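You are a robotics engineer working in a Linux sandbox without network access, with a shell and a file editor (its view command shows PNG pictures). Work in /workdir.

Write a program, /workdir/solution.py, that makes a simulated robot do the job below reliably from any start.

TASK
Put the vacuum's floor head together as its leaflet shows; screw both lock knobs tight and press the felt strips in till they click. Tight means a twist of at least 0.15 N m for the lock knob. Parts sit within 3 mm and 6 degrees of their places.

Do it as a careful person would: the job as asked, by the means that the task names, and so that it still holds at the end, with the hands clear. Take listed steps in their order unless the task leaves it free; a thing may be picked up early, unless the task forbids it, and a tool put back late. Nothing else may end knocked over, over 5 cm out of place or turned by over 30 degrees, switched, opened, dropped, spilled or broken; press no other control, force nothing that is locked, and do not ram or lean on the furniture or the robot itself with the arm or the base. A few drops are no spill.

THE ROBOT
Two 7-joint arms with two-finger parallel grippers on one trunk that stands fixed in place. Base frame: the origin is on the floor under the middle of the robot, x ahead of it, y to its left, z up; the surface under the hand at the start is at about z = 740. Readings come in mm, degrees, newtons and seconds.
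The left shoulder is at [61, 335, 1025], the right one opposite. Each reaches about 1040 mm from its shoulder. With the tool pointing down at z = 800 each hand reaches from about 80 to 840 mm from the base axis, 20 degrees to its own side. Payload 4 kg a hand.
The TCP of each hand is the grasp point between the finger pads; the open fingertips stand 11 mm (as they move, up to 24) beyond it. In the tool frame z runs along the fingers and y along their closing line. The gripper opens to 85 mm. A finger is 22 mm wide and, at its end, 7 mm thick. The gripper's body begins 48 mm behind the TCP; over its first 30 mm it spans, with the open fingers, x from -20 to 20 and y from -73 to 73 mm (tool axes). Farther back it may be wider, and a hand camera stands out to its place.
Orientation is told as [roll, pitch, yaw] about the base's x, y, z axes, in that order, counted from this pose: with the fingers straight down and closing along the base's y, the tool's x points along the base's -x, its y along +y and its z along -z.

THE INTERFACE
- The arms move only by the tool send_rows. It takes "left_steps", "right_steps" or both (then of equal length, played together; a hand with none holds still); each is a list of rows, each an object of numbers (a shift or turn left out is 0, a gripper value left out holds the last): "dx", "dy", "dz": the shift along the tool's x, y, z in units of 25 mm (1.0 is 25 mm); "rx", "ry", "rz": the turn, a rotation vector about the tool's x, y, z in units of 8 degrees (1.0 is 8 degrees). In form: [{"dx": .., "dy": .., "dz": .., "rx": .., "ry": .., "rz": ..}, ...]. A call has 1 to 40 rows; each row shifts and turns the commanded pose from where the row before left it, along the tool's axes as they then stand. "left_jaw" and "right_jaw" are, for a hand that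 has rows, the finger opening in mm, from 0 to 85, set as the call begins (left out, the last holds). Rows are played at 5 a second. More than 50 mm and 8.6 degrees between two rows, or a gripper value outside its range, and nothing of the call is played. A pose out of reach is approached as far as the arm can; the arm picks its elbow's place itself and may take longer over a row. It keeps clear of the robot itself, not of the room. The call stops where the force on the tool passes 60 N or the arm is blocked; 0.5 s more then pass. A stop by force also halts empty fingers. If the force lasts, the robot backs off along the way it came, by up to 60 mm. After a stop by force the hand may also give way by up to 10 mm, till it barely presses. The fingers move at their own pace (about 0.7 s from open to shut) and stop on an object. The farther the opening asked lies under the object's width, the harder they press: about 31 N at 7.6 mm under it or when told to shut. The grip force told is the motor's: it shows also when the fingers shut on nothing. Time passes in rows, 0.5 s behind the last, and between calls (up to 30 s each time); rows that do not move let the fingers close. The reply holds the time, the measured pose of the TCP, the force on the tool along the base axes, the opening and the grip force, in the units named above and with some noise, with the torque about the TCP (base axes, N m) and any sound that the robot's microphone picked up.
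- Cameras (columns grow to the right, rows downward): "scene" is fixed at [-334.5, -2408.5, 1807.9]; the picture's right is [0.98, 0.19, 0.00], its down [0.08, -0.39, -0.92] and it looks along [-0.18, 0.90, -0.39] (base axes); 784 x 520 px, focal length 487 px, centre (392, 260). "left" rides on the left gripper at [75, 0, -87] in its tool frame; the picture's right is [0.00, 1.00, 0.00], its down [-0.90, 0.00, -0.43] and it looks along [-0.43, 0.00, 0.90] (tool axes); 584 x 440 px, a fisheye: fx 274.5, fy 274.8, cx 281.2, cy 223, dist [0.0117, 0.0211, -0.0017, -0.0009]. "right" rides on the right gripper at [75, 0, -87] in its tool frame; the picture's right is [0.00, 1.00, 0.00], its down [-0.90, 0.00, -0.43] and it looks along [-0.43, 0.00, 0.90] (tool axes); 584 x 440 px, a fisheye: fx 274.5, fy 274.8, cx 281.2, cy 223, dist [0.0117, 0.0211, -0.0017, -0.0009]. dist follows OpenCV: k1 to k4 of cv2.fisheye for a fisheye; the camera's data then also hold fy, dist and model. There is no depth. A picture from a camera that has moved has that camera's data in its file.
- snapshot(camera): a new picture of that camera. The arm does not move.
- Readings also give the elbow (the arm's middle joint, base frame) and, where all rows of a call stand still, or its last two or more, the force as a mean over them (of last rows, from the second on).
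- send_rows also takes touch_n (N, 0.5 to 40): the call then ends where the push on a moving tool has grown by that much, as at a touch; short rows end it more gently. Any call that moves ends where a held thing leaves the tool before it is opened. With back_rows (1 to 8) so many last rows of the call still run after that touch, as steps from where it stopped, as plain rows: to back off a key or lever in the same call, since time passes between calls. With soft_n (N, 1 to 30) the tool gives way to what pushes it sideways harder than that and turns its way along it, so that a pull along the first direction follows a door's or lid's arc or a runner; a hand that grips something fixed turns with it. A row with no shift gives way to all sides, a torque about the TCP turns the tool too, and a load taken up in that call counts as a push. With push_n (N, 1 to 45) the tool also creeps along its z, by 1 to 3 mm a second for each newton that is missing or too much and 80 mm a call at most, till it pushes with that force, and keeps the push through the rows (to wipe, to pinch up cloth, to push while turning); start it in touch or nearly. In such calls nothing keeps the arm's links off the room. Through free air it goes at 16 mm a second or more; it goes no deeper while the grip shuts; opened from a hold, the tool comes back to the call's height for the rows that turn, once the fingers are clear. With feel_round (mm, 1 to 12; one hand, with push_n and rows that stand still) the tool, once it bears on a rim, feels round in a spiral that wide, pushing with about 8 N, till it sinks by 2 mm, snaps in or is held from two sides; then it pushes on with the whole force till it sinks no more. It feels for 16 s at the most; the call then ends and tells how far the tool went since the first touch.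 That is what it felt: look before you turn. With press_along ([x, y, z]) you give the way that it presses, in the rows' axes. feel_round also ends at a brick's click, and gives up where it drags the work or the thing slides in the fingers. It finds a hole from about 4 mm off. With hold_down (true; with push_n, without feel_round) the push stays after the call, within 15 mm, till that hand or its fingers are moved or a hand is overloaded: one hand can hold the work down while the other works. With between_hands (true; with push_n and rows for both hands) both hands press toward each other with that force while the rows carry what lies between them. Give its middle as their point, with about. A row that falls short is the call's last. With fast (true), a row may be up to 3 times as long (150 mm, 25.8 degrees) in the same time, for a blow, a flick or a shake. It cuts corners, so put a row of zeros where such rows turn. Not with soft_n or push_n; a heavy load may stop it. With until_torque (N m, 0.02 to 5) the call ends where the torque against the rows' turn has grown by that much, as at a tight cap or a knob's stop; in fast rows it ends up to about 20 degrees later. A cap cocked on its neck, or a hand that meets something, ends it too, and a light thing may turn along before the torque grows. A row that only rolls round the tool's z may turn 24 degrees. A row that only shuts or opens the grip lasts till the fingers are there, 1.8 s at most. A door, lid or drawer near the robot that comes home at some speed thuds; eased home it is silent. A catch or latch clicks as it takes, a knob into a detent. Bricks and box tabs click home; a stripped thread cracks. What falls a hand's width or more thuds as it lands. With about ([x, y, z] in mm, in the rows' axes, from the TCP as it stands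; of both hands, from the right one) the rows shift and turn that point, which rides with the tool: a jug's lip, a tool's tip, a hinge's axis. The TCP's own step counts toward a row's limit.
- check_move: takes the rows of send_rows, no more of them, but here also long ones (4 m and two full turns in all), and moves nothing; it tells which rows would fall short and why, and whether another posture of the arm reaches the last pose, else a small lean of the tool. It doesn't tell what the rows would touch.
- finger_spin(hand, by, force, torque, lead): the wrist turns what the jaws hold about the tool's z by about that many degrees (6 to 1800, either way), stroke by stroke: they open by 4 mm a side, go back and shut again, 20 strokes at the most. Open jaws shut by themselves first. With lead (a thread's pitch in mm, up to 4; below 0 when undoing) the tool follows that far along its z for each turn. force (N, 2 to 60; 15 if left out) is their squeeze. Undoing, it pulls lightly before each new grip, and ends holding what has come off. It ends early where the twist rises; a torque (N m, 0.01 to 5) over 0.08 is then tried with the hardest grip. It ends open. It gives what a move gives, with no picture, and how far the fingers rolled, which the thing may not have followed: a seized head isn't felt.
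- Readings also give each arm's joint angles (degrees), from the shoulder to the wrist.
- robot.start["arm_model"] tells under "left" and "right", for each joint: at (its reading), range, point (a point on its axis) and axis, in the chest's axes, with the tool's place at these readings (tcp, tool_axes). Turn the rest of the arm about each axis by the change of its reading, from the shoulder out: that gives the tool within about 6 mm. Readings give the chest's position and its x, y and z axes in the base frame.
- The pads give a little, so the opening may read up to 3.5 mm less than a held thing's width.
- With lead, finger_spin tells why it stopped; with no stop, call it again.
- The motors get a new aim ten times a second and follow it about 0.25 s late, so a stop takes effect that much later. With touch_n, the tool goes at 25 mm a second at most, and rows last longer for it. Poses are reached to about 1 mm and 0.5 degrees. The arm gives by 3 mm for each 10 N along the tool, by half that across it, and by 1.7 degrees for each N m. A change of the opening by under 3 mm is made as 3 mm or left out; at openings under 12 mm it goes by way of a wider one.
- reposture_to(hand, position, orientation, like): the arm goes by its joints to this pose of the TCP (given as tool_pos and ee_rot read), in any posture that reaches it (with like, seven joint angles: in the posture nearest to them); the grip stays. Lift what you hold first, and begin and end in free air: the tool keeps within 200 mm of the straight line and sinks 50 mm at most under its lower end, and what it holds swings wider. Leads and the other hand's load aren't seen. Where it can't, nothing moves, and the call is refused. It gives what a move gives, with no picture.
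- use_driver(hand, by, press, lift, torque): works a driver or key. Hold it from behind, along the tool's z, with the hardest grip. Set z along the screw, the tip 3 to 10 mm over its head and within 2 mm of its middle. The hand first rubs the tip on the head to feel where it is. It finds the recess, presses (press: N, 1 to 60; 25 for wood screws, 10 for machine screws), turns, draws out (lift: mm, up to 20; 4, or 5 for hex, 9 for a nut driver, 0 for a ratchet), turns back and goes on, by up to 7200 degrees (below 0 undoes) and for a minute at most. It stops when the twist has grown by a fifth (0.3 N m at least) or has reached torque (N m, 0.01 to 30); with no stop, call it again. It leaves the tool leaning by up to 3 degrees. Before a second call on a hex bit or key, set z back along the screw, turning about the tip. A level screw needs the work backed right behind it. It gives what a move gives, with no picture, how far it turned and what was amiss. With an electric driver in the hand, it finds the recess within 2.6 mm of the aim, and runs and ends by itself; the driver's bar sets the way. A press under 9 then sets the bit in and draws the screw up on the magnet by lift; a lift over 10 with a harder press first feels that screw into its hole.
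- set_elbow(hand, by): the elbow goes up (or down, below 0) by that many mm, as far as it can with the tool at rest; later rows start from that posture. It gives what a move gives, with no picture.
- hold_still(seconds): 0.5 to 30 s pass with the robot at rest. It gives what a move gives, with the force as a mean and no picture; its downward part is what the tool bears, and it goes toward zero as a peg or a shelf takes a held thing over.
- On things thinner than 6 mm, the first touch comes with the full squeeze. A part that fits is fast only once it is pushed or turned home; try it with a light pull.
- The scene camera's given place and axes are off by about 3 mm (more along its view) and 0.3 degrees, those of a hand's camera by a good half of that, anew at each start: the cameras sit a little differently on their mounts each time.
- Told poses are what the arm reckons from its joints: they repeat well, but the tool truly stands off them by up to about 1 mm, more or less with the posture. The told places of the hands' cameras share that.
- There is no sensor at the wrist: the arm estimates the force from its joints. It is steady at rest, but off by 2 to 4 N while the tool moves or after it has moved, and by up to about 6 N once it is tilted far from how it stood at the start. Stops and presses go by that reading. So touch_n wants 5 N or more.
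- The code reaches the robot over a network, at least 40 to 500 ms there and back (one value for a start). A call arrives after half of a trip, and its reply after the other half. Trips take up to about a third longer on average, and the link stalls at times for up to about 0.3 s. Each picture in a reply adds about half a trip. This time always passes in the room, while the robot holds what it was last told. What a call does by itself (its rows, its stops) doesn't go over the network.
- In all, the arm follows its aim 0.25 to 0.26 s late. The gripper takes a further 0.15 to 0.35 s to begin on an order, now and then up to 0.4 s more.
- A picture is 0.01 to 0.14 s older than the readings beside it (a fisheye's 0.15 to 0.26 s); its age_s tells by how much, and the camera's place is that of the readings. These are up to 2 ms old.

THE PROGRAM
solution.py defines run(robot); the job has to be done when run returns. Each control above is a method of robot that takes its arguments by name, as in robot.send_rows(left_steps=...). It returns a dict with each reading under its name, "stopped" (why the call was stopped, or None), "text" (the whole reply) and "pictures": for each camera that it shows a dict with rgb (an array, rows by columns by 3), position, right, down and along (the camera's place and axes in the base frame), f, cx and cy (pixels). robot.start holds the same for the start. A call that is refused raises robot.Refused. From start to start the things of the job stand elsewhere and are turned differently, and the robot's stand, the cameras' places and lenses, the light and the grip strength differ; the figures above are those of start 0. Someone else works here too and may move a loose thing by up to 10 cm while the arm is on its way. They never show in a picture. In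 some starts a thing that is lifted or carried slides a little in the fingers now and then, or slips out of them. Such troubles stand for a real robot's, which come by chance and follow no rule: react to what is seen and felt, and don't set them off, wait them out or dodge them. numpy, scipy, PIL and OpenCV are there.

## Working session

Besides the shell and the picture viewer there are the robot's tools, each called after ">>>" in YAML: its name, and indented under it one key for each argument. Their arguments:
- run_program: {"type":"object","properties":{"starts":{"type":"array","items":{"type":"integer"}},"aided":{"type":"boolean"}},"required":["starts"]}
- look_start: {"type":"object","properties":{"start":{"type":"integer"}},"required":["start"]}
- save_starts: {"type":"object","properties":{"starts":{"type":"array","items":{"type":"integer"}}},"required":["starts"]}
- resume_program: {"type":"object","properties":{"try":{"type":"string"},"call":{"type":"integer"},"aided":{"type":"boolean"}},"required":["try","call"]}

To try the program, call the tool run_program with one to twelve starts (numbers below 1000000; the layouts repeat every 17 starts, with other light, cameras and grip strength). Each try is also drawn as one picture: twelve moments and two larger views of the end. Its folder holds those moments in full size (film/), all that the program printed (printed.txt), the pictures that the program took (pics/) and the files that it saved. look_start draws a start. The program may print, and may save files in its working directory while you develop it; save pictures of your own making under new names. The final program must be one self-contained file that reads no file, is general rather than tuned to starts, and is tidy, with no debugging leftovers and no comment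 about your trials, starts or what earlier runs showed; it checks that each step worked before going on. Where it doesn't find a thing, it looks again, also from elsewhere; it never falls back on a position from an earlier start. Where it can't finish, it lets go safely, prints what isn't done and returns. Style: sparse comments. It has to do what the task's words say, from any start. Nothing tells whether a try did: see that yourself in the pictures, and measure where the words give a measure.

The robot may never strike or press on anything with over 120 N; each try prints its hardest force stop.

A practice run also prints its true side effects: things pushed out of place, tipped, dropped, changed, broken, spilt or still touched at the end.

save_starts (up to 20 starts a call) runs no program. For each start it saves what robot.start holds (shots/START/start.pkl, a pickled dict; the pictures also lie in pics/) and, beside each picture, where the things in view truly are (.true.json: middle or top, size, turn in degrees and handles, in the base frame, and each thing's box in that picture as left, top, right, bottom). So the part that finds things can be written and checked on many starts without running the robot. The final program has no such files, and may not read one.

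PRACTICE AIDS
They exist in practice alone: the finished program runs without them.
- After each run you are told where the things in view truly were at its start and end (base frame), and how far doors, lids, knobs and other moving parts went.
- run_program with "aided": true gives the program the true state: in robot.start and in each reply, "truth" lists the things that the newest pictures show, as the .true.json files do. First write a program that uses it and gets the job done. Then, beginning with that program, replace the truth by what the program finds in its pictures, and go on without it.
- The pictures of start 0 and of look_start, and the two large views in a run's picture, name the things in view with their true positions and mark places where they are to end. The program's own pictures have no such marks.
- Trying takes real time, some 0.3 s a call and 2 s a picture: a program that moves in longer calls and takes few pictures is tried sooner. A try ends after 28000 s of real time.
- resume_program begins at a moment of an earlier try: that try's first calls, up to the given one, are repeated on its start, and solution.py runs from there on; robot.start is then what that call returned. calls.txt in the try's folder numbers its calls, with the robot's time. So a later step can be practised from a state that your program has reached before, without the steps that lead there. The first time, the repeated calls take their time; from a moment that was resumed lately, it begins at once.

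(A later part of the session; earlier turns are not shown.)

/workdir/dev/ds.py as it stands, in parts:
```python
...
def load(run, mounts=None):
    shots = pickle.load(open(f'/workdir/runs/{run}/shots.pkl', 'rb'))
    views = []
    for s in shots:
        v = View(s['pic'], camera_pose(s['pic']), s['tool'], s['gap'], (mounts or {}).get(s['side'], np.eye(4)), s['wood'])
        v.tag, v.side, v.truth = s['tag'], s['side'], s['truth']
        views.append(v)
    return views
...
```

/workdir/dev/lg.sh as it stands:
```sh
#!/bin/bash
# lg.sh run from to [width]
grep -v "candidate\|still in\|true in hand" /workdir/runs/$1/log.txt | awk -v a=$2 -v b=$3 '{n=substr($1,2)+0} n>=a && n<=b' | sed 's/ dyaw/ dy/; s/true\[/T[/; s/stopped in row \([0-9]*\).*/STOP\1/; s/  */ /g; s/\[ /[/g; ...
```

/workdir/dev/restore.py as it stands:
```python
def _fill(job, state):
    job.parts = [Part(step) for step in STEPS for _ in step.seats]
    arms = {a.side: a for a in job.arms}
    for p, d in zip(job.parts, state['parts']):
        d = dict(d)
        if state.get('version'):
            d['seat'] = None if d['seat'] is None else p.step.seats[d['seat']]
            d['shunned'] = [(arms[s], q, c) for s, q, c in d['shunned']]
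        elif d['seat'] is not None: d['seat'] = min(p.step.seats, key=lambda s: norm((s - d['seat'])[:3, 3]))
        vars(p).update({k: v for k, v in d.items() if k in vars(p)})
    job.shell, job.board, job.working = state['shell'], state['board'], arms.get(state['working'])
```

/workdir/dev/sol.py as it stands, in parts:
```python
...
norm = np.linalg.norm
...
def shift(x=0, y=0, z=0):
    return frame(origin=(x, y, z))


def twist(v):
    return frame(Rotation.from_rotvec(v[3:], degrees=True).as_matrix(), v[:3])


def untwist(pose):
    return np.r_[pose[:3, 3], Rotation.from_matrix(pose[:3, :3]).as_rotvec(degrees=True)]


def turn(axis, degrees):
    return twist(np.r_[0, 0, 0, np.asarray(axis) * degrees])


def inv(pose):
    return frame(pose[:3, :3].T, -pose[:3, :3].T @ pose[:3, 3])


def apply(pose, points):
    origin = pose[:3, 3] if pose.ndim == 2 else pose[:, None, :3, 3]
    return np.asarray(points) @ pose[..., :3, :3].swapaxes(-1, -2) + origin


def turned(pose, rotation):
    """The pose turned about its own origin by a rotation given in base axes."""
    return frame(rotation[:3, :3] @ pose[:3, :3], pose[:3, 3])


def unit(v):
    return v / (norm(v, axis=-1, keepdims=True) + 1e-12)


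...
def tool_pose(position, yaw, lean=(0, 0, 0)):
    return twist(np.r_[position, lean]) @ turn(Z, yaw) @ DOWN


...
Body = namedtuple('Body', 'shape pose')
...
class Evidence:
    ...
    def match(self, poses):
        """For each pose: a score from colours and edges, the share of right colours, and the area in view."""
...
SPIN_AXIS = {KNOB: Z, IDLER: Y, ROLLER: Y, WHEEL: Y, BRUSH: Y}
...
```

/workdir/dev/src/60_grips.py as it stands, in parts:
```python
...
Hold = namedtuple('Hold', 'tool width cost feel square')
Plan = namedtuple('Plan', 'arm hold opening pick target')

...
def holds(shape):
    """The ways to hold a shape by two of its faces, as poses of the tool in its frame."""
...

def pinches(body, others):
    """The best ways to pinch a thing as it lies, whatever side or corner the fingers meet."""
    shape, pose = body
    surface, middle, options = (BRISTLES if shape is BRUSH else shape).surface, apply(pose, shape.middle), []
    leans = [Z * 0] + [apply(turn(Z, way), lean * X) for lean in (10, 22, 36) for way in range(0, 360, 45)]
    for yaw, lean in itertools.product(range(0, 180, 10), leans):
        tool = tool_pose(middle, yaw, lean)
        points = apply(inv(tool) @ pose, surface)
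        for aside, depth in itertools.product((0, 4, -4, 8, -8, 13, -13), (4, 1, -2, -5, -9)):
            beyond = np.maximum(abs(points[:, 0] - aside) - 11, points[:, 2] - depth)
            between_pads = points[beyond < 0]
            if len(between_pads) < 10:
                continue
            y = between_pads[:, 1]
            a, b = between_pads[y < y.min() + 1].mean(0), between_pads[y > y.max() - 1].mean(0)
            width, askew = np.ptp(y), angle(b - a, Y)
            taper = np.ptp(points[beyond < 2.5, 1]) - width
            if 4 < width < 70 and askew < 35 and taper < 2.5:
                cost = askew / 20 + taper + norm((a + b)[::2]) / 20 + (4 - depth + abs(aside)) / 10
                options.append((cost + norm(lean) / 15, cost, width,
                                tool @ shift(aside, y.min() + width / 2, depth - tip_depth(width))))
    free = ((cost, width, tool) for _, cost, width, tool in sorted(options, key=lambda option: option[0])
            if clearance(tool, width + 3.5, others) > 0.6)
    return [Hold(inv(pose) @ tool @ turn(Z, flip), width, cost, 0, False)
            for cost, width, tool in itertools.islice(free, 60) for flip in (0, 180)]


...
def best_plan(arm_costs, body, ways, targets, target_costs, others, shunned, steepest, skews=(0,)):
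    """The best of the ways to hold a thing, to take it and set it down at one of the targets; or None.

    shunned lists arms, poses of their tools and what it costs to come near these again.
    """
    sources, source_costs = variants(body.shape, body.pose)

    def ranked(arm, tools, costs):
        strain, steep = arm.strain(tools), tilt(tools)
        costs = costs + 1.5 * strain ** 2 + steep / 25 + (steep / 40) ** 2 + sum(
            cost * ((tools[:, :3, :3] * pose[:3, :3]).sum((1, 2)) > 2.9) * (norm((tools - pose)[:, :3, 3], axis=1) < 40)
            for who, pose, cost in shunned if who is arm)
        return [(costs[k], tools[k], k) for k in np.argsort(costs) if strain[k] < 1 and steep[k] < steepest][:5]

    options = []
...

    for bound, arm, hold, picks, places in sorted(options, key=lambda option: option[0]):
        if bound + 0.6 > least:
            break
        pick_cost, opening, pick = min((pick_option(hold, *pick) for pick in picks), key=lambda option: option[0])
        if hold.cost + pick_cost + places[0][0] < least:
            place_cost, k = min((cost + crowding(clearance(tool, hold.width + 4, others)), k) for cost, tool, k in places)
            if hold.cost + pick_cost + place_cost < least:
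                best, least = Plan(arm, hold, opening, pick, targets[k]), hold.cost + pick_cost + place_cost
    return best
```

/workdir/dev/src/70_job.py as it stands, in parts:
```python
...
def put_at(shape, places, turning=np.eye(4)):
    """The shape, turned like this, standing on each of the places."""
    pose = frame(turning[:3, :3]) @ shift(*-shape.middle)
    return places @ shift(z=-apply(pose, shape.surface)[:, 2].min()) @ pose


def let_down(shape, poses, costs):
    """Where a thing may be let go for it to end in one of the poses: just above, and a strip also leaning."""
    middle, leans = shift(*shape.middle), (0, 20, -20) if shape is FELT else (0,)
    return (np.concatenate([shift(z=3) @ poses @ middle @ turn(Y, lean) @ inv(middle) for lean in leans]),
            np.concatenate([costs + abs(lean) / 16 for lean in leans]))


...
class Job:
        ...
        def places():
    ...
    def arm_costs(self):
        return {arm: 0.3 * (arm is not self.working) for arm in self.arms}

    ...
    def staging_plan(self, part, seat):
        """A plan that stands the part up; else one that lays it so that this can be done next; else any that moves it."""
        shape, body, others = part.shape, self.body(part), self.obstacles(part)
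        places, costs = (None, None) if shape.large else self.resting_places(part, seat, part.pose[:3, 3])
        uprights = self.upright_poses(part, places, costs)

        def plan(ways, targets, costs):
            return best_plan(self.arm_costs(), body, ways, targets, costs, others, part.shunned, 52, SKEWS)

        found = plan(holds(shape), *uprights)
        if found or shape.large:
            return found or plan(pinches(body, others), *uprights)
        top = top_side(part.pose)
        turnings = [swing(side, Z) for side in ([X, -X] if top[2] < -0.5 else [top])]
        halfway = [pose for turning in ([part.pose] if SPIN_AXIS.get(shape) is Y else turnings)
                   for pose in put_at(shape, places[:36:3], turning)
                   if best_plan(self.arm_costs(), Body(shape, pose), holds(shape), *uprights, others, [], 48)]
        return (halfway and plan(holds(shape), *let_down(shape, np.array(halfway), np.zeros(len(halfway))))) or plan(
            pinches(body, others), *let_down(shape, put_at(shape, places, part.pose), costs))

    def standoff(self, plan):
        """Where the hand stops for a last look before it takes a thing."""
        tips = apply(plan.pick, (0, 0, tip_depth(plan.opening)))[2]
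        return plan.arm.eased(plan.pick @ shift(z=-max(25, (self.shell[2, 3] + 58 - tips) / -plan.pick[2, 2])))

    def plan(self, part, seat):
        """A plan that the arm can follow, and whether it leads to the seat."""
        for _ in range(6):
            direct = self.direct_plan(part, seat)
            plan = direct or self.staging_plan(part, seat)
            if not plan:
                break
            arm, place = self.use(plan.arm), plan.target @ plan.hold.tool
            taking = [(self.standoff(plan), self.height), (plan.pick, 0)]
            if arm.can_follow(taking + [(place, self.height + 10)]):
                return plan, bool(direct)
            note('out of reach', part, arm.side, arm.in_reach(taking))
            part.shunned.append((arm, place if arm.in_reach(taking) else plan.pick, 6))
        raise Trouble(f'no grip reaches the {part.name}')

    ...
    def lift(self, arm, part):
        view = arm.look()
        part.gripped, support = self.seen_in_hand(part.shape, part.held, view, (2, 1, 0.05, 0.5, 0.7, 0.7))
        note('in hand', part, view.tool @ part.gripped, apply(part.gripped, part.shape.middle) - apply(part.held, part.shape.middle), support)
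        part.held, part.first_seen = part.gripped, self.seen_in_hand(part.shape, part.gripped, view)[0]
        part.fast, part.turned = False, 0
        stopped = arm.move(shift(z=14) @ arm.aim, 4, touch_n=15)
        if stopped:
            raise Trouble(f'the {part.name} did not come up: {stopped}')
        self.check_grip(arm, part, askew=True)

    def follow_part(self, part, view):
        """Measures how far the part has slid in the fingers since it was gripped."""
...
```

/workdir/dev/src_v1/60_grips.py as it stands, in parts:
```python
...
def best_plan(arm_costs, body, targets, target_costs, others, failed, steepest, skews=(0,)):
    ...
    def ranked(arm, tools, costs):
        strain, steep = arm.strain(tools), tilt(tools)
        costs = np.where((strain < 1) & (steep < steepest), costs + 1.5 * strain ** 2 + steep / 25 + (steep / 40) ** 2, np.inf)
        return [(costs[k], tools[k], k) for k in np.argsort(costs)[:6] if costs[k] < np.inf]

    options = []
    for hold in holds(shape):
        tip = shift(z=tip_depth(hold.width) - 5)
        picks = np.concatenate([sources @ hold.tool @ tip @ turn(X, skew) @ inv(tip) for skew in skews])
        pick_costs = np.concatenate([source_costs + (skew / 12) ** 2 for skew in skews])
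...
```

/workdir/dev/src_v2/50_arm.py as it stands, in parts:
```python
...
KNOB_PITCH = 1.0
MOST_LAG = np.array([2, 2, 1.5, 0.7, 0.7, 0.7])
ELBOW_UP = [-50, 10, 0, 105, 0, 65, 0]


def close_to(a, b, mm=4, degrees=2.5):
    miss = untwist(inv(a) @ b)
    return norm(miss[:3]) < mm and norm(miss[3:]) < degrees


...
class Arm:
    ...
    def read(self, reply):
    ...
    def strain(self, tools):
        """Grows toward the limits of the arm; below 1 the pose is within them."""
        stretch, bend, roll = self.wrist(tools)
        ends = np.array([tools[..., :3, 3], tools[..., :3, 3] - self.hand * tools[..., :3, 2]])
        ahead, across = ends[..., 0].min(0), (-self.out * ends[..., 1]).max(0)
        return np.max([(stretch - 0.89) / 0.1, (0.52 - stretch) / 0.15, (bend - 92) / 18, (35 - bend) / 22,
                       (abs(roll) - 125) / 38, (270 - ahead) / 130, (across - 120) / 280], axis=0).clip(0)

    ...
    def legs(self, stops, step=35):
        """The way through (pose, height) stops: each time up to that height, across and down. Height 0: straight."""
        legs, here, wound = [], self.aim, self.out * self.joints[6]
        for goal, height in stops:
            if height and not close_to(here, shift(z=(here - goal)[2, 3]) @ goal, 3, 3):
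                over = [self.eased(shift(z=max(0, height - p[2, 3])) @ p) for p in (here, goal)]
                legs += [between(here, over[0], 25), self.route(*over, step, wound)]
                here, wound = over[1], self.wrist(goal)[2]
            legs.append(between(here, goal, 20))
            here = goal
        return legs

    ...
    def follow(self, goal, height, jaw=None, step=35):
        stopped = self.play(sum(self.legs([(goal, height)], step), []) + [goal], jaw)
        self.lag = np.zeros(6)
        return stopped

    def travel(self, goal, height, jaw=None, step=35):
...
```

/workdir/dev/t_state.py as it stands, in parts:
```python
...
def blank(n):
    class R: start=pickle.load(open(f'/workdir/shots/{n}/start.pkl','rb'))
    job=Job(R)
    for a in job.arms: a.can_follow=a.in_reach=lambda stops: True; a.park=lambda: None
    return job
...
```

```bash
cd /workdir/dev; python3 - <<'E'
from t_state import *
job=blank(2)
for a in job.arms: print(a.side,a.shoulder,a.upper,a.fore,a.hand)
st=pickle.load(open('/workdir/shots/2/start.pkl','rb'))
m=st['arm_model']['right']
for k in m: print(k,np.round(np.array(m[k],float),2).tolist() if k!='note' else m[k])
E
cat /workdir/runs/018_start*/log.txt | grep " check " | sed 's/.*(row [0-9]*: //; s/; short by.*//' | sort | uniq -c
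```

```text
left [  58.17  335.02 1024.8 ] 420.8211841442775 314.3419087965484 309.50016155084637
right [  57.43 -334.78 1024.8 ] 420.82394054512446 314.41168184604845 309.50012924068386
at [-29.88, 35.0, -72.18, 85.01, 33.39, 84.04, 137.41]
range [[-175.0, 175.0], [-126.0, 126.0], [-175.0, 175.0], [2.0, 145.0], [-175.0, 175.0], [-117.0, 117.0], [-175.0, 175.0]]
point [[60.0, -330.0, -128.4], [57.3, -334.7, 0.0], [158.8, -400.3, 172.3], [260.0, -456.2, 348.2], [409.3, -311.8, 330.1], [486.8, -240.4, 319.1], [486.9, -240.4, 151.6]]
axis [[0.0, 0.0, 1.0], [0.5, 0.87, 0.0], [-0.5, 0.29, -0.82], [-0.52, 0.65, 0.55], [-0.73, -0.67, 0.1], [-0.68, 0.74, -0.0], [-0.0, 0.0, 1.0]]
slides [0.0, 0.0, 0.0, 0.0, 0.0, 0.0, 0.0]
tcp [487.0, -240.6, 9.6]
tool_axes [[-1.0, -0.0, -0.0], [-0.0, 1.0, -0.0], [0.0, -0.0, -1.0]]
    307 the arm would meet the other arm
```

```bash
cd /workdir/dev; grep "^#3\(2[4-9]\|3[0-2]\) " ../runs/018_start84/trace.txt | sed 's/  */ /g' | cut -c1-200; echo; bash lg.sh 018_start69 525 542 170; grep "^#5\(3[4-9]\|4[0-2]\) " ../runs/018_start69/trace.txt | sed 's/  */ /g' | cut -c1-200;  echo; bash lg.sh 018_start69 728 745 170; grep "^#7\(3[6-9]\|4[0-5]\) " ../runs/018_start69/trace.txt | sed 's/  */ /g' | cut -c1-200; echo; bash lg.sh 018_start77 550 615 170 | grep -v " shell "
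```

```text
#325 right 7 to [ 516.63 -219.2 830.02] aim [0. 0. 0.] at [-2.51 2.3 -0.91] [-0. 0.4 0.01] lag [0. 0. 0.] F [0.5, 1.4, 1.6] q [-22. 55. -64. 98. 54. 64. 31.] 
#329 right 6 to [ 516.81 -219.41 803.28] aim [0. 0. 0.] at [-2.8 2.11 -0.86] [-0.06 0.5 0.07] lag [0. 0. 0.] F [1.0, 1.4, 1.7] q [-21. 58. -62. 99. 57. 62. 29.] 
#330 right 1 to [ 516.81 -219.4 798.28] aim [0. 0. 0.] at [-2.5 2.2 -1.06] [-0.06 0.4 -0.03] lag [0. 0. 0.] F [0.8, 1.6, 0.9] q [-21. 58. -62. 99. 58. 61. 29.] 
#331 right 1 to [ 518.56 -220.94 795.03] aim [-2.94 2.84 -1.31] at [-2.94 2.84 -1.31] [0.2 0.48 0.05] lag [-1.54 1.74 -0.76] F [-1.3, 2.3, 0.4] q [-21. 58. -61. 99. 58. 61. 29.] STOP

#526 shell [0.03 -0.09 -0.22 0.02 -0.06 -0.05] 0.59 @[596. 58.2 750.9] y-0.4 err[-1.06 -0.06 -0.08] dy 0.6 T[638, 58, 778]
#526 ==== GO front roller real 980
#534 refined front roller @[480.8 -199.9 767.5] y0.4 err[-0.21 0.13 -1.47] dy 0.4 tilt 0/15 T[481, -200, 769] (0.87 0.72 2603.02)
#535 plan front roller True left 19.80 25.80 0.54 0.01 0.00 0.00 [545.5 -11.49 787.59]
#539 before grip front roller @[481.9 -199.9 769.] y0.5 err[0.87 0.12 0.01] dy 0.5 tilt 0/15 T[481, -200, 769] 0.91 0.90 1100.11 [1.09 0.15]
#542 at grip [-3.67 -1.29 10.13 0.1 0.2 0.28] it fell short
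#542 TROUBLE something is in the way at the front roller
#542 ==== UPSET front roller real 998
#537 left 18 to [ 480.79 -199.88 833.24] aim [0. 0. 0.] at [ 3.41 -0.52 0.96] [-0.11 0.2 0.43] lag [0. 0. 0.] F [-0.3, -0.1, 0.8] q [ 55. 63. 12. 41. -11. 77. -48.] 
#541 left 4 to [ 481.87 -199.88 813.58] aim [0. 0. 0.] at [ 3.43 -0.92 0.92] [-0.1 0.2 0.28] lag [0. 0. 0.] F [-1.0, -1.6, 1.1] q [ 55. 64. 12. 42. -11. 75. -47.] 
#542 left 1 to [ 481.87 -199.88 808.58] aim [ 3.73 -1.22 1.12] at [ 3.73 -1.22 1.12] [-0.1 0.2 0.28] lag [0. 0. 0.] F [-0.4, -1.4, -0.1] q [ 55. 64. 12. 42. -11. 74. -47.] STOP

#736 refined lock knob @[447.9 17.1 749.6] y-0.0 err[-1.12 0.1 0.49] dy -26.0 T[449, 17, 755] (0.73 0.65 4162.04)
#737 plan lock knob True left 25.40 49.40 0.19 0.04 0.00 0.00 [645.75 156.8 794.42]
#741 before grip lock knob @[447.6 17.3 749.] y-0.0 err[-1.4 0.29 -0.09] dy -26.0 T[449, 17, 755] 0.69 0.70 1294.00 [0.33 0.25]
#745 at grip [-1.26 0.98 5.23 0.09 0.11 0.21] it fell short
#745 TROUBLE something is in the way at the lock knob
#745 ==== UPSET lock knob real 1578
#739 left 12 to [447.91 17.06 830.8 ] aim [0. 0. 0.] at [ 3.29 -0.76 1. ] [-0.32 -0.16 0.21] lag [0. 0. 0.] F [0.6, -0.2, 1.2] q [ 27. 41. -18. 92. 15. 49. -6.] 
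#743 left 9 to [447.73 17.16 789.78] aim [0. 0. 0.] at [ 3.97 -0.36 0.32] [-0.48 -0.35 0.21] lag [0. 0. 0.] F [0.1, -0.7, 1.6] q [ 28. 45. -16. 94. 16. 44. -7.] 
#744 left 1 to [447.71 17.18 784.78] aim [0. 0. 0.] at [ 3.39 -0.78 0.82] [-0.48 -0.35 0.21] lag [0. 0. 0.] F [-0.5, -0.3, 1.5] q [ 28. 45. -16. 94. 17. 43. -8.] 
#745 left 1 to [445.38 17.7 780.23] aim [ 3.92 -0.7 0.77] at [ 3.92 -0.7 0.77] [-0.33 -0.1 0.36] lag [-2. 1.28 0.56] F [0.6, -0.2, 1.5] q [ 29. 46. -16. 94. 17. 43. -8.] STOP

#555 ==== GO lock knob real 1022
#565 refined lock knob @[537.9 -298.4 749.2] y161.6 err[-0.05 0.62 0.07] dy -35.4 T[538, -299, 755] (0.64 0.81 3800.33)
#566 plan lock knob True right 25.40 49.40 0.19 0.03 0.00 0.00 [646.44 -38.64 794.67]
#570 before grip lock knob @[538.2 -298. 749.2] y161.6 err[0.21 1. 0.09] dy -35.4 T[538, -299, 755] 0.65 0.76 1273.92 [0.46 0.12]
#576 at grip [-0.16 0.72 -0.05 -0.12 0.15 -0.4] None
#577 gripped 17.10 0.00 [0.09 0.53 -0.26 -0.12 0.25 -0.4]
#577 TROUBLE the lock knob was not gripped well
#577 ==== UPSET lock knob real 1047
#588 review [0.08 0.43 -0.41 0.01 -0.02 -0.15] [0.24 0.29 0.05 0.05 -0.02 -0.02] 0.60 @[598.6 61.6 751.7] y0.0 err[0.6 1.61 0.73] dy 0.0 T[639, 60, 778]
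#588 ==== GO lock knob real 1063
#597 refined lock knob @[538.3 -297.3 749.2] y161.6 err[65.3 4.67 0.08] dy -37.4 T[473, -302, 755] (-0.99 0.01 -3462.19)
#601 searched lock knob @[537.3 -298.4 753.1] y-94.0 err[70.21 3.12 -1.69] dy 67.0 tilt 88/0 T[473, -302, 755] (-0.99 0.04 -2181.78)
#613 hunt at lock knob @[470.4 -303. 749.3] y0.0 err[-2.58 -1.01 0.21] dy -19.0 T[473, -302, 755]
```

```bash
cd /workdir/dev; cat > t_trace.py <<'E'
import re,sys,glob,numpy as np
np.set_printoptions(precision=2,suppress=True,linewidth=200)
for run in sorted(glob.glob('/workdir/runs/%s_start*'%sys.argv[1])):
    rows=[]
    for l in open(run+'/trace.txt'):
        m=re.match(r'#(\d+) (\w+) (\d+) to \[(.*?)\] aim \[(.*?)\] at \[(.*?)\] \[(.*?)\]',l)
        if 'STOP' not in l and int(m[3])>6: rows.append([int(m[1]),m[2]=='left',*map(float,m[6].split()),*map(float,m[7].split())])
    r=np.array(rows); e=r[r[:,0]<100]; late=r[r[:,0]>300]
    print(run[-7:],'early rms',np.sqrt((e[:,2:]**2).mean(0)),'late rms',np.sqrt((late[:,2:]**2).mean(0)),'max %.1f'%np.linalg.norm(late[:,2:5],axis=1).max())
E
python3 t_trace.py 018; sed -n 1,60p ../runs/018_start69/trace.txt | grep left | sed 's/  */ /g; s/ aim \[0. 0. 0.\]//; s/ lag.*\] q.*\]//' | cut -c1-120 | head -34
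```

```text
start68 early rms [0.7  0.39 1.12 0.16 0.13 0.18] late rms [1.07 0.78 1.07 0.32 0.27 0.22] max 4.0
start69 early rms [0.43 0.35 0.56 0.12 0.11 0.12] late rms [1.38 0.98 0.93 0.2  0.2  0.23] max 4.0
start70 early rms [0.45 1.09 1.47 0.2  0.25 0.14] late rms [1.22 0.7  0.94 0.2  0.16 0.24] max 3.6
start74 early rms [0.41 0.44 0.44 0.1  0.13 0.15] late rms [0.87 0.65 1.33 0.19 0.22 0.2 ] max 3.9
start76 early rms [1.53 0.45 1.26 0.16 0.23 0.22] late rms [0.96 0.7  0.82 0.19 0.19 0.17] max 3.4
start77 early rms [0.56 0.51 0.6  0.12 0.14 0.14] late rms [1.23 1.13 1.12 0.26 0.17 0.23] max 4.0
start81 early rms [0.37 0.8  0.78 0.18 0.2  0.15] late rms [0.84 0.72 0.89 0.2  0.19 0.18] max 3.2
start84 early rms [0.52 0.45 1.17 0.15 0.23 0.15] late rms [1.39 1.   0.84 0.23 0.17 0.22] max 3.8
#3 left 12 to [630.15 63.01 894.98] at [ 0.25 0.09 -0.28] [-0.1 -0.02 -0.1 ] 
#7 left 11 to [586.71 92.72 889.1 ] at [0.39 0.88 0.4 ] [-0.05 -0.09 -0.2 ] 
#11 left 13 to [613.94 44.35 895.73] at [-0.04 -0.15 -0.23] [-0.12 -0.09 0.11] 
#15 left 12 to [555.27 55.22 883.02] at [-0.07 -0.12 0.98] [ 0.01 -0.1 0.1 ] 
#19 left 12 to [617.05 33.34 893.81] at [ 0.05 -0.44 0.19] [ 0.09 -0.04 0. ] 
#23 left 11 to [586.7 52.48 893.99] at [-0.1 -0.08 1.01] [-0.03 -0.04 0.1 ] 
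#27 left 21 to [573.46 59.84 788.83] at [-0.26 0.06 0.37] [ 0.1 -0.1 0.1] 
#28 left 18 to [573.46 59.84 770.83] aim [0. 0. 7.87] at [0.74 0.16 7.87] [ 0.1 -0.1 0.1] STOP
#29 left 4 to [573.46 59.84 838.83] at [ 0.04 -0.24 -0.43] [ 0.1 -0.1 0. ] 
#31 left 18 to [520.22 85.2 940.51] at [-0.22 -0.7 -1.31] [0.06 0.13 0.04] 
#35 left 11 to [534.18 335.25 940.51] at [ 0.22 -0.05 -0.41] [ 0.06 0.22 -0.09] 
#39 left 9 to [733.8 335.76 940.51] at [ 0.2 -0.56 -0.41] [ 0.01 -0.14 0.18] 
#43 left 21 to [670.73 359.03 940.51] at [ 0.97 -0.33 -0.01] [ 0.01 -0.2 -0.02] 
#47 left 9 to [470.76 357.55 940.51] at [ 0.24 -0.25 -0.81] [-0.11 0.09 -0.29] 
#51 left 10 to [475.41 135.32 940.51] at [ 0.29 -0.72 -0.91] [ 0.09 -0.04 0.04] 
#54 left 18 to [ 280. 600. 1030.] at [ 0.1 0.4 -0.2] [-0.06 -0.08 0. ] 
```

```bash
cd /workdir/dev; python3 - <<'E'
def sub(p,*pairs):
    s=open(p).read()
    for a,b in pairs:
        assert s.count(a)==1,(p,a,s.count(a)); s=s.replace(a,b)
    open(p,'w').write(s)
sub('src/50_arm.py',
("MOST_LAG = np.array([2, 2, 1.5, 0.7, 0.7, 0.7])\n","STICTION = np.repeat([0.7, 0.15], 3)\nMOST_LAG = np.array([2, 2, 1.5, 0.7, 0.7, 0.7])\n"),
("""        ends = np.array([tools[..., :3, 3], tools[..., :3, 3] - self.hand * tools[..., :3, 2]])
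        ahead, across = ends[..., 0].min(0), (-self.out * ends[..., 1]).max(0)
""","""        wrist = tools[..., :3, 3] - self.hand * tools[..., :3, 2]
        own = np.array([tools[..., :3, 3], wrist, 0.8 * wrist + 0.2 * self.shoulder])[..., None, :2]
        other = np.linspace(self.shoulder, self.home[:3, 3], 4)[:, :2] * (1, -1)
        ahead, room = own[:2, ..., 0, 0].min(0), norm(own - other, axis=-1).min((0, -1))
"""),
("(across - 120) / 280]","(400 - room) / 160]"),
("""            if stopped:
                way = unit(self.aim[:3, 3] - start[:3, 3])
                self.aim = shift(*way * (way @ (self.pose - self.aim)[:3, 3])) @ self.aim
            if not close_to(self.aim, self.pose) or 'measured one' in (stopped or ''):
""","""            way, rotation = (self.aim - start)[:3, 3], untwist(self.aim @ inv(start))[3:]
            if stopped:
                share = way @ (self.pose - start)[:3, 3] / (way @ way + 1e-6)
                self.aim = shift(*way * share) @ turned(start, turn(rotation, np.clip(share, 0, 1)))
            if not close_to(self.aim, self.pose, 5 + norm(way) / 100) or 'measured one' in (stopped or ''):
"""),
("""        self.lag = np.zeros(6)
        return stopped
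""","""        # Rows add up in the robot, so what is missed beyond stiction is drift in the reckoned aim.
        miss = untwist(inv(self.aim) @ self.pose)
        self.aim, self.lag = self.aim @ twist(miss - miss.clip(-STICTION, STICTION)), np.zeros(6)
        return stopped
"""),
("def close_to(a, b, mm=4, degrees=2.5):","def close_to(a, b, mm=10, degrees=2.5):"),
("if height and not close_to(here, shift(z=(here - goal)[2, 3]) @ goal, 3, 3):","if height and not close_to(here, shift(z=(here - goal)[2, 3]) @ goal, 4):"),
)
sub('src/60_grips.py',
("Plan = namedtuple('Plan', 'arm hold opening pick target')","Plan = namedtuple('Plan', 'arm hold opening pick target cost')"),
("""    shunned lists arms, poses of their tools and what it costs to come near these again.
""","""    shunned lists arms, poses of their tools and what it costs to come near these again; an infinite cost holds
    for any roll of the tool.
"""),
("""        costs = costs + 1.5 * strain ** 2 + steep / 25 + (steep / 40) ** 2 + sum(
            cost * ((tools[:, :3, :3] * pose[:3, :3]).sum((1, 2)) > 2.9) * (norm((tools - pose)[:, :3, 3], axis=1) < 40)
            for who, pose, cost in shunned if who is arm)
        return [(costs[k], tools[k], k) for k in np.argsort(costs) if strain[k] < 1 and steep[k] < steepest][:5]
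""","""        costs = np.where((strain < 1) & (steep < steepest), costs + 1.5 * strain ** 2 + steep / 25 + (steep / 40) ** 2, np.inf)
        for who, pose, cost in shunned:
            alike = (tools[:, :3, :3] * pose[:3, :3]).sum(1) > 0.96
            near = (who is arm) & (norm((tools - pose)[:, :3, 3], axis=1) < 50)
            costs[near & alike[:, 2] & (alike[:, 0] | np.isinf(cost))] += cost
        return [(costs[k], tools[k], k) for k in np.argsort(costs)[:5] if np.isfinite(costs[k])]
"""),
("""                best, least = Plan(arm, hold, opening, pick, targets[k]), hold.cost + pick_cost + place_cost
""","""                least = hold.cost + pick_cost + place_cost
                best = Plan(arm, hold, opening, pick, targets[k], least)
"""),
)
s=open('src/70_job.py').read()
a=s.index("        halfway = [pose for turning in"); b=s.index("    def standoff")
s=s[:a]+'''        halfway = np.concatenate([put_at(shape, places[:36:2], turning)
                                  for turning in ([part.pose] if SPIN_AXIS.get(shape) is Y else turnings)])
        onward = [best_plan(self.arm_costs(), Body(shape, pose), holds(shape), *uprights, others, [], 48) for pose in halfway]
        return (plan(holds(shape), *let_down(shape, halfway, np.array([p.cost if p else np.inf for p in onward])))
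                or plan(pinches(body, others), *let_down(shape, put_at(shape, places, part.pose), costs)))

'''+s[b:]
open('src/70_job.py','w').write(s)
sub('src/70_job.py',
("        for _ in range(6):\n            direct =","        part.shunned = [entry for entry in part.shunned if np.isfinite(entry[2])]\n        for _ in range(12):\n            direct ="),
("else plan.pick, 6))","else plan.pick, np.inf))"),
)
E
python3 build.py e_log.py; python3 t_state.py 018_start74/state_720.pkl 018_start74/state_757.pkl 018_start70/state_222.pkl 018_start84/state_592.pkl
```

```text
018_start74/state_720.pkl
felt strip [-167.92  385.36   -6.86] up 90 False left w 59.7 cost 1.0 open 75.7 tilts 15 15 -> up 90 [-119.58  368.72    6.39] 2.8s
018_start74/state_757.pkl
felt strip [-115.76  373.04    4.75] up 90 False left w 9.5 cost 0.6 open 33.5 tilts 0 0 -> up 90 [-80.25 317.36   6.39] 2.6s
018_start70/state_222.pkl
bearing block [-174.66    5.04   -4.78] up 90 False right w 22 cost 0.1 open 46.0 tilts 0 0 -> up 90 [-119.06   26.22    6.96] 7.5s
bearing block [-172.89  109.59  -10.4 ] up 0 True right w 22 cost 0.3 open 46.0 tilts 0 0 -> up 0 [ -18. -110.    4.] 1.3s
018_start84/state_592.pkl
lock knob [-154.77 -151.66   -1.94] up 0 True left w 25.4 cost 0.2 open 49.4 tilts 0 0 -> up 0 [  48. -100.   43.] 0.5s
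lock knob [-161.62 -406.95   -5.62] no grip reaches the lock knob 7.0s
```

```bash
cd /workdir/dev; cat > sub.py <<'E'
def sub(p,*pairs):
    p='/workdir/dev/src/'+p; s=open(p).read()
    for a,b in pairs:
        assert s.count(a)==1,(p,a,s.count(a)); s=s.replace(a,b)
    open(p,'w').write(s)
E
python3 - <<'E'
from sub import sub
sub('60_grips.py',
("def pinches(body, others):","def pinches(arms, body, others):"),
("""        tool = tool_pose(middle, yaw, lean)
        points = apply(inv(tool) @ pose, surface)
""","""        tool = tool_pose(middle, yaw, lean)
        strain = min(arm.strain(tool @ turn(Z, flip)) for arm in arms for flip in (0, 180))
        if strain > 0.95:
            continue
        points = apply(inv(tool) @ pose, surface)
"""),
("options.append((cost + norm(lean) / 15, cost, width,","options.append((cost + norm(lean) / 15 + 1.5 * strain ** 2, cost, width,"),
)
sub('70_job.py',
("plan(pinches(body, others), *uprights)","plan(pinches(self.arms, body, others), *uprights)"),
("plan(pinches(body, others), *let_down","plan(pinches(self.arms, body, others), *let_down"),
("places[:36:2]","places[::2]"))
E
python3 build.py e_log.py; python3 t_state.py 018_start74/state_720.pkl 018_start74/state_757.pkl 018_start70/state_222.pkl 018_start84/state_592.pkl; ls /workdir/shots | head -30 | tr '\n' ' '; ls /workdir/shots/3 /workdir/shots/3/pics
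```

```text
018_start74/state_720.pkl
felt strip [-167.92  385.36   -6.86] up 90 False left w 59.7 cost 1.0 open 75.7 tilts 15 15 -> up 90 [ 39.37 286.65   6.39] 7.3s
018_start74/state_757.pkl
felt strip [-115.76  373.04    4.75] up 90 False left w 9.5 cost 0.6 open 33.5 tilts 0 0 -> up 90 [ 39.63 306.65   6.39] 6.4s
018_start70/state_222.pkl
bearing block [-174.66    5.04   -4.78] up 90 False right w 22 cost 0.1 open 46.0 tilts 0 0 -> up 90 [-119.06   26.22    6.96] 14.7s
bearing block [-172.89  109.59  -10.4 ] up 0 True right w 22 cost 0.3 open 46.0 tilts 0 0 -> up 0 [ -18. -110.    4.] 1.2s
018_start84/state_592.pkl
lock knob [-154.77 -151.66   -1.94] up 0 True left w 25.4 cost 0.2 open 49.4 tilts 0 0 -> up 0 [  48. -100.   43.] 0.5s
lock knob [-161.62 -406.95   -5.62] up 45 False right w 25.637360490132025 cost 0.5 open 49.6 tilts 22 22 -> up 45 [ -59.31 -369.82    9.43] 17.2s
0 1 10 11 12 13 14 15 16 2 3 4 5 6 7 8 9 /workdir/shots/3:
pics
start.pkl

/workdir/shots/3/pics:
000_left.json
000_left.png
000_left.true.json
000_right.json
000_right.png
000_right.true.json
000_scene.json
000_scene.png
000_scene.true.json
```

>>> run_program:
  starts: [71,72,73,78,79,82,83,91]
  aided: true

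```text
start 71: the program ran to its end; ended at 1741 s after 866 calls; force stops 0; side effects: none; picture: runs/019_start71/film.png
truly, at the start (base frame, mm): bearing block middle [305.0, 96.0, 766.0], turned 103.0 degrees; front roller middle [332.0, -185.0, 769.0], turned -90.0 degrees; rear wheel middle [412.0, -185.0, 776.0], turned -90.0 degrees; bearing block middle [340.0, -10.0, 766.0], turned -134.0 degrees; front roller middle [332.0, -250.0, 769.0], turned -90.0 degrees; rear wheel middle [412.0, -250.0, 776.0], turned -90.0 degrees; brush motor middle [312.0, -131.0, 759.0], turned -157.0 degrees; idler gear middle [332.0, -320.0, 769.0], turned -90.0 degrees; brush roll middle [567.0, -268.0, 773.0], turned -90.0 degrees; suction throat middle [496.0, -290.0, 766.0], turned -114.0 degrees; sole plate middle [501.0, 288.0, 769.0], turned -90.0 degrees; lock knob middle [283.0, -193.0, 752.0], turned -24.0 degrees; felt strip middle [392.0, 276.0, 754.0], turned -61.0 degrees; lock knob middle [323.0, -382.0, 755.0], turned -47.0 degrees; felt strip middle [398.0, 381.0, 754.0], turned 75.0 degrees; floor head shell middle [490.0, 10.0, 778.0], turned -90.0 degrees
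truly, at the end (base frame, mm): front roller middle [399.0, 82.0, 788.0], turned -90.0 degrees; rear wheel middle [539.0, 51.0, 786.0], turned -90.0 degrees; front roller middle [399.0, -58.0, 788.0], turned -90.0 degrees; rear wheel middle [539.0, -25.0, 786.0], turned -89.0 degrees; brush roll middle [431.0, 13.0, 778.0], turned -90.0 degrees; sole plate middle [476.0, 12.0, 797.0], turned -90.0 degrees; lock knob middle [496.0, 113.0, 801.0], turned 161.0 degrees; felt strip middle [466.0, -46.0, 800.0], turned -90.0 degrees; lock knob middle [498.0, -87.0, 801.0], turned -78.0 degrees; felt strip middle [465.0, 70.0, 800.0], turned 90.0 degrees; new impeller middle [539.0, -770.0, 752.0], turned -90.0 degrees
Trying again: the right hand did not get there: stopped in row 4 (right hand): the held thing left the tool; the commanded pose is now the measured one

start 72: the program ran to its end; ended at 1434 s after 739 calls; force stops 0; side effects: none; picture: runs/019_start72/film.png
truly, at the start (base frame, mm): bearing block middle [326.0, 136.0, 757.0], turned -131.0 degrees; front roller middle [382.0, -185.0, 769.0], turned -90.0 degrees; rear wheel middle [462.0, -185.0, 776.0], turned -90.0 degrees; bearing block middle [376.0, 91.0, 766.0], turned 41.0 degrees; front roller middle [382.0, -250.0, 769.0], turned -90.0 degrees; rear wheel middle [462.0, -250.0, 776.0], turned -90.0 degrees; brush motor middle [377.0, -18.0, 759.0], turned -47.0 degrees; idler gear middle [382.0, -320.0, 769.0], turned -90.0 degrees; brush roll middle [617.0, -268.0, 773.0], turned -90.0 degrees; suction throat middle [557.0, -232.0, 766.0], turned 90.0 degrees; sole plate middle [551.0, 288.0, 769.0], turned -90.0 degrees; lock knob middle [323.0, 75.0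, 746.0], turned -106.0 degrees; felt strip middle [424.0, 269.0, 754.0], turned -179.0 degrees; lock knob middle [540.0, -173.0, 755.0], turned -156.0 degrees; felt strip middle [479.0, 213.0, 754.0], turned -8.0 degrees; floor head shell middle [540.0, 10.0, 778.0], turned -90.0 degrees
truly, at the end (base frame, mm): bearing block middle [481.0, 118.0, 772.0], turned -90.0 degrees; front roller middle [449.0, 78.0, 788.0], turned -90.0 degrees; rear wheel middle [589.0, 46.0, 786.0], turned -90.0 degrees; front roller middle [449.0, -62.0, 788.0], turned -90.0 degrees; rear wheel middle [589.0, -29.0, 786.0], turned -90.0 degrees; brush roll middle [481.0, 7.0, 778.0], turned -90.0 degrees; suction throat middle [532.0, 9.0, 772.0], turned -90.0 degrees; sole plate middle [526.0, 9.0, 797.0], turned -90.0 degrees; lock knob middle [547.0, 108.0, 801.0], turned 162.0 degrees; felt strip middle [516.0, 67.0, 800.0], turned 90.0 degrees; lock knob middle [547.0, -92.0, 801.0], turned -75.0 degrees; felt strip middle [516.0, -49.0, 800.0], turned -90.0 degrees

start 73: the program ran to its end; ended at 1555 s after 777 calls; force stops 0; side effects: none; picture: runs/019_start73/film.png
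truly, at the start (base frame, mm): bearing block middle [419.0, 192.0, 766.0], turned -153.0 degrees; front roller middle [432.0, -35.0, 769.0], turned -90.0 degrees; rear wheel middle [512.0, -35.0, 776.0], turned -90.0 degrees; bearing block middle [482.0, 465.0, 766.0], turned -121.0 degrees; front roller middle [432.0, -100.0, 769.0], turned -90.0 degrees; rear wheel middle [512.0, -100.0, 776.0], turned -90.0 degrees; brush motor middle [421.0, -222.0, 759.0], turned -102.0 degrees; idler gear middle [432.0, -170.0, 769.0], turned -90.0 degrees; brush roll middle [667.0, -118.0, 773.0], turned -90.0 degrees; suction throat middle [513.0, -208.0, 766.0], turned 58.0 degrees; sole plate middle [601.0, 438.0, 769.0], turned -90.0 degrees; lock knob middle [655.0, 313.0, 755.0], turned 82.0 degrees; felt strip middle [387.0, 348.0, 753.0], turned 17.0 degrees; lock knob middle [420.0, 272.0, 755.0], turned -4.0 degrees; felt strip middle [409.0, 490.0, 754.0], turned 88.0 degrees; floor head shell middle [590.0, 160.0, 778.0], turned -90.0 degrees
truly, at the end (base frame, mm): front roller middle [498.0, 232.0, 788.0], turned -90.0 degrees; rear wheel middle [638.0, 200.0, 786.0], turned -90.0 degrees; bearing block middle [530.0, 272.0, 772.0], turned -90.0 degrees; front roller middle [497.0, 92.0, 788.0], turned -90.0 degrees; rear wheel middle [637.0, 123.0, 786.0], turned -90.0 degrees; brush roll middle [530.0, 162.0, 778.0], turned -90.0 degrees; suction throat middle [581.0, 162.0, 772.0], turned -90.0 degrees; sole plate middle [575.0, 162.0, 797.0], turned -90.0 degrees; lock knob middle [596.0, 262.0, 801.0], turned -110.0 degrees; felt strip middle [565.0, 104.0, 800.0], turned 90.0 degrees; lock knob middle [595.0, 62.0, 801.0], turned -69.0 degrees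; felt strip middle [565.0, 220.0, 800.0], turned 90.0 degrees

start 78: the program ran to its end; ended at 1792 s after 833 calls; force stops 0; side effects: none; picture: runs/019_start78/film.png
truly, at the start (base frame, mm): bearing block middle [390.0, 60.0, 766.0], turned 78.0 degrees; front roller middle [432.0, -85.0, 769.0], turned -90.0 degrees; rear wheel middle [512.0, -85.0, 776.0], turned -90.0 degrees; bearing block middle [593.0, -55.0, 766.0], turned 160.0 degrees; front roller middle [432.0, -150.0, 769.0], turned -90.0 degrees; rear wheel middle [512.0, -150.0, 776.0], turned -90.0 degrees; brush motor middle [601.0, -294.0, 759.0], turned 18.0 degrees; idler gear middle [432.0, -220.0, 769.0], turned -90.0 degrees; brush roll middle [667.0, -168.0, 773.0], turned -90.0 degrees; suction throat middle [604.0, -215.0, 766.0], turned -104.0 degrees; sole plate middle [601.0, 388.0, 769.0], turned -90.0 degrees; lock knob middle [660.0, 301.0, 755.0], turned -158.0 degrees; felt strip middle [387.0, 353.0, 754.0], turned -25.0 degrees; lock knob middle [399.0, -28.0, 755.0], turned -51.0 degrees; felt strip middle [499.0, 453.0, 754.0], turned 95.0 degrees; floor head shell middle [590.0, 110.0, 778.0], turned -90.0 degrees
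truly, at the end (base frame, mm): bearing block middle [529.0, 222.0, 772.0], turned -91.0 degrees; front roller middle [496.0, 183.0, 788.0], turned -91.0 degrees; rear wheel middle [635.0, 148.0, 786.0], turned -91.0 degrees; front roller middle [493.0, 43.0, 788.0], turned -91.0 degrees; rear wheel middle [633.0, 71.0, 786.0], turned -91.0 degrees; brush roll middle [527.0, 112.0, 778.0], turned -92.0 degrees; suction throat middle [577.0, 111.0, 772.0], turned -91.0 degrees; sole plate middle [572.0, 112.0, 797.0], turned -91.0 degrees; lock knob middle [595.0, 210.0, 801.0], turned -119.0 degrees; felt strip middle [560.0, 54.0, 800.0], turned -91.0 degrees; lock knob middle [590.0, 10.0, 801.0], turned -86.0 degrees; felt strip middle [563.0, 170.0, 800.0], turned 88.0 degrees

start 79: the program ran to its end; ended at 1101 s after 643 calls; force stops 0; side effects: none; picture: runs/019_start79/film.png
truly, at the start (base frame, mm): bearing block middle [452.0, -71.0, 766.0], turned 110.0 degrees; front roller middle [482.0, -185.0, 769.0], turned -90.0 degrees; rear wheel middle [562.0, -185.0, 776.0], turned -90.0 degrees; bearing block middle [508.0, 377.0, 766.0], turned 128.0 degrees; front roller middle [482.0, -250.0, 769.0], turned -90.0 degrees; rear wheel middle [562.0, -250.0, 776.0], turned -90.0 degrees; brush motor middle [504.0, -409.0, 756.0], turned -43.0 degrees; idler gear middle [482.0, -320.0, 769.0], turned -90.0 degrees; brush roll middle [717.0, -268.0, 773.0], turned -90.0 degrees; suction throat middle [616.0, -350.0, 766.0], turned -111.0 degrees; sole plate middle [651.0, 288.0, 769.0], turned -90.0 degrees; lock knob middle [455.0, 18.0, 755.0], turned -117.0 degrees; felt strip middle [534.0, 252.0, 754.0], turned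 51.0 degrees; lock knob middle [420.0, -325.0, 746.0], turned 26.0 degrees; felt strip middle [496.0, 124.0, 754.0], turned 57.0 degrees; floor head shell middle [640.0, 10.0, 778.0], turned -90.0 degrees
truly, at the end (base frame, mm): bearing block middle [452.0, -71.0, 766.0], turned 110.0 degrees; front roller middle [482.0, -185.0, 769.0], turned -90.0 degrees; rear wheel middle [562.0, -185.0, 776.0], turned -90.0 degrees; bearing block middle [508.0, 377.0, 766.0], turned 128.0 degrees; front roller middle [482.0, -250.0, 769.0], turned -90.0 degrees; rear wheel middle [562.0, -250.0, 776.0], turned -90.0 degrees; brush motor middle [504.0, -409.0, 756.0], turned -43.0 degrees; idler gear middle [482.0, -320.0, 769.0], turned -90.0 degrees; brush roll middle [717.0, -268.0, 773.0], turned -90.0 degrees; suction throat middle [632.0, 11.0, 772.0], turned -90.0 degrees; sole plate middle [651.0, 288.0, 769.0], turned -90.0 degrees; lock knob middle [455.0, 18.0, 755.0], turned -117.0 degrees; felt strip middle [534.0, 252.0, 754.0], turned 51.0 degrees; lock knob middle [420.0, -325.0, 746.0], turned 26.0 degrees; felt strip middle [496.0, 124.0, 754.0], turned 57.0 degrees
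Trying again: the brush motor was not found
Trying again: the brush motor was not found
Trying again: the brush motor was not found
Trying again: the brush motor was not found
Trying again: the brush motor was not found
Stopped: the brush motor could not be put in. Not done: brush motor, idler gear, bearing block, bearing block, brush roll, rear wheel, rear wheel, front roller, front roller, sole plate, lock knob, lock knob, felt strip, felt strip

start 82: the program ran to its end; ended at 1810 s after 908 calls; force stops 0; side effects: none; picture: runs/019_start82/film.png
truly, at the start (base frame, mm): bearing block middle [399.0, 111.0, 766.0], turned -63.0 degrees; front roller middle [382.0, -85.0, 769.0], turned -90.0 degrees; rear wheel middle [462.0, -85.0, 776.0], turned -90.0 degrees; bearing block middle [352.0, 349.0, 766.0], turned -13.0 degrees; front roller middle [382.0, -150.0, 769.0], turned -90.0 degrees; rear wheel middle [462.0, -150.0, 776.0], turned -90.0 degrees; brush motor middle [327.0, -303.0, 755.0], turned 137.0 degrees; idler gear middle [382.0, -220.0, 769.0], turned -90.0 degrees; brush roll middle [617.0, -168.0, 773.0], turned -90.0 degrees; suction throat middle [532.0, -243.0, 766.0], turned 145.0 degrees; sole plate middle [551.0, 388.0, 769.0], turned -90.0 degrees; lock knob middle [334.0, 270.0, 752.0], turned -121.0 degrees; felt strip middle [609.0, 311.0, 754.0], turned -125.0 degrees; lock knob middle [333.0, -218.0, 752.0], turned 23.0 degrees; felt strip middle [420.0, 486.0, 754.0], turned 68.0 degrees; floor head shell middle [540.0, 110.0, 778.0], turned -90.0 degrees
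truly, at the end (base frame, mm): front roller middle [450.0, 180.0, 788.0], turned -90.0 degrees; rear wheel middle [590.0, 147.0, 786.0], turned -91.0 degrees; bearing block middle [482.0, 219.0, 772.0], turned -90.0 degrees; front roller middle [449.0, 40.0, 788.0], turned -91.0 degrees; rear wheel middle [589.0, 71.0, 786.0], turned -90.0 degrees; brush roll middle [481.0, 109.0, 778.0], turned -90.0 degrees; suction throat middle [532.0, 109.0, 772.0], turned -90.0 degrees; sole plate middle [527.0, 109.0, 797.0], turned -91.0 degrees; lock knob middle [548.0, 209.0, 801.0], turned 44.0 degrees; felt strip middle [516.0, 51.0, 800.0], turned 90.0 degrees; lock knob middle [547.0, 9.0, 801.0], turned 25.0 degrees; felt strip middle [517.0, 167.0, 800.0], turned 89.0 degrees; new impeller middle [589.0, -670.0, 752.0], turned -90.0 degrees
Trying again: the right hand did not get there: stopped in row 5 (right hand): the held thing left the tool; the commanded pose is now the measured one

start 83: the program ran to its end; ended at 1807 s after 928 calls; force stops 0; side effects: none; picture: runs/019_start83/film.png
truly, at the start (base frame, mm): bearing block middle [421.0, 376.0, 766.0], turned 171.0 degrees; front roller middle [382.0, -135.0, 769.0], turned -90.0 degrees; rear wheel middle [462.0, -135.0, 776.0], turned -90.0 degrees; bearing block middle [373.0, -9.0, 766.0], turned -72.0 degrees; front roller middle [382.0, -200.0, 769.0], turned -90.0 degrees; rear wheel middle [462.0, -200.0, 776.0], turned -90.0 degrees; brush motor middle [360.0, -367.0, 754.0], turned -16.0 degrees; idler gear middle [382.0, -270.0, 769.0], turned -90.0 degrees; brush roll middle [617.0, -218.0, 773.0], turned -90.0 degrees; suction throat middle [395.0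, 153.0, 766.0], turned -157.0 degrees; sole plate middle [551.0, 338.0, 769.0], turned -90.0 degrees; lock knob middle [332.0, 40.0, 751.0], turned 16.0 degrees; felt strip middle [380.0, 430.0, 754.0], turned 125.0 degrees; lock knob middle [330.0, -119.0, 748.0], turned 166.0 degrees; felt strip middle [427.0, 256.0, 754.0], turned -57.0 degrees; floor head shell middle [540.0, 60.0, 778.0], turned -90.0 degrees
truly, at the end (base frame, mm): bearing block middle [481.0, 170.0, 772.0], turned 89.0 degrees; front roller middle [449.0, 130.0, 788.0], turned -91.0 degrees; rear wheel middle [588.0, 96.0, 786.0], turned -91.0 degrees; front roller middle [447.0, -9.0, 788.0], turned -90.0 degrees; rear wheel middle [587.0, 21.0, 786.0], turned -91.0 degrees; brush roll middle [480.0, 60.0, 778.0], turned -91.0 degrees; sole plate middle [525.0, 59.0, 797.0], turned -91.0 degrees; lock knob middle [547.0, 159.0, 801.0], turned 35.0 degrees; felt strip middle [516.0, 117.0, 800.0], turned 89.0 degrees; lock knob middle [545.0, -41.0, 801.0], turned 117.0 degrees; felt strip middle [514.0, 1.0, 800.0], turned -91.0 degrees; new impeller middle [589.0, -720.0, 752.0], turned -90.0 degrees
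Trying again: the brush roll is no longer where it was
Trying again: the right hand did not get there: stopped in row 5 (right hand): the held thing left the tool; the commanded pose is now the measured one

start 91: the program ran to its end; ended at 1991 s after 959 calls; force stops 0; side effects: none; picture: runs/019_start91/film.png
truly, at the start (base frame, mm): bearing block middle [276.0, 231.0, 757.0], turned 73.0 degrees; front roller middle [332.0, -185.0, 769.0], turned -90.0 degrees; rear wheel middle [412.0, -185.0, 776.0], turned -90.0 degrees; bearing block middle [298.0, 192.0, 766.0], turned 65.0 degrees; front roller middle [332.0, -250.0, 769.0], turned -90.0 degrees; rear wheel middle [412.0, -250.0, 776.0], turned -90.0 degrees; brush motor middle [484.0, -276.0, 759.0], turned -18.0 degrees; idler gear middle [332.0, -320.0, 769.0], turned -90.0 degrees; brush roll middle [567.0, -268.0, 773.0], turned -90.0 degrees; suction throat middle [647.0, -332.0, 763.0], turned 22.0 degrees; sole plate middle [501.0, 288.0, 769.0], turned -90.0 degrees; lock knob middle [458.0, 238.0, 755.0], turned 164.0 degrees; felt strip middle [351.0, 233.0, 754.0], turned -109.0 degrees; lock knob middle [298.0, -80.0, 755.0], turned 111.0 degrees; felt strip middle [272.0, 391.0, 746.0], turned -89.0 degrees; floor head shell middle [490.0, 10.0, 778.0], turned -90.0 degrees
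truly, at the end (base frame, mm): bearing block middle [427.0, 118.0, 772.0], turned 90.0 degrees; front roller middle [395.0, 77.0, 788.0], turned -90.0 degrees; rear wheel middle [536.0, 45.0, 786.0], turned -90.0 degrees; front roller middle [395.0, -62.0, 788.0], turned -90.0 degrees; rear wheel middle [535.0, -31.0, 786.0], turned -89.0 degrees; brush roll middle [427.0, 8.0, 778.0], turned -90.0 degrees; sole plate middle [472.0, 7.0, 797.0], turned -90.0 degrees; lock knob middle [494.0, 108.0, 801.0], turned 100.0 degrees; felt strip middle [462.0, -51.0, 800.0], turned 91.0 degrees; lock knob middle [493.0, -92.0, 801.0], turned -145.0 degrees; felt strip middle [462.0, 65.0, 800.0], turned -90.0 degrees; new impeller middle [539.0, -770.0, 752.0], turned -90.0 degrees
Trying again: the right arm cannot change its posture: it found no way there; nothing moved
Trying again: the right arm cannot change its posture: it found no way there; nothing moved
Trying again: the right arm cannot change its posture: it found no way there; nothing moved
Trying again: the right arm cannot change its posture: it found no way there; nothing moved
Trying again: the lock knob did not get tight
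```

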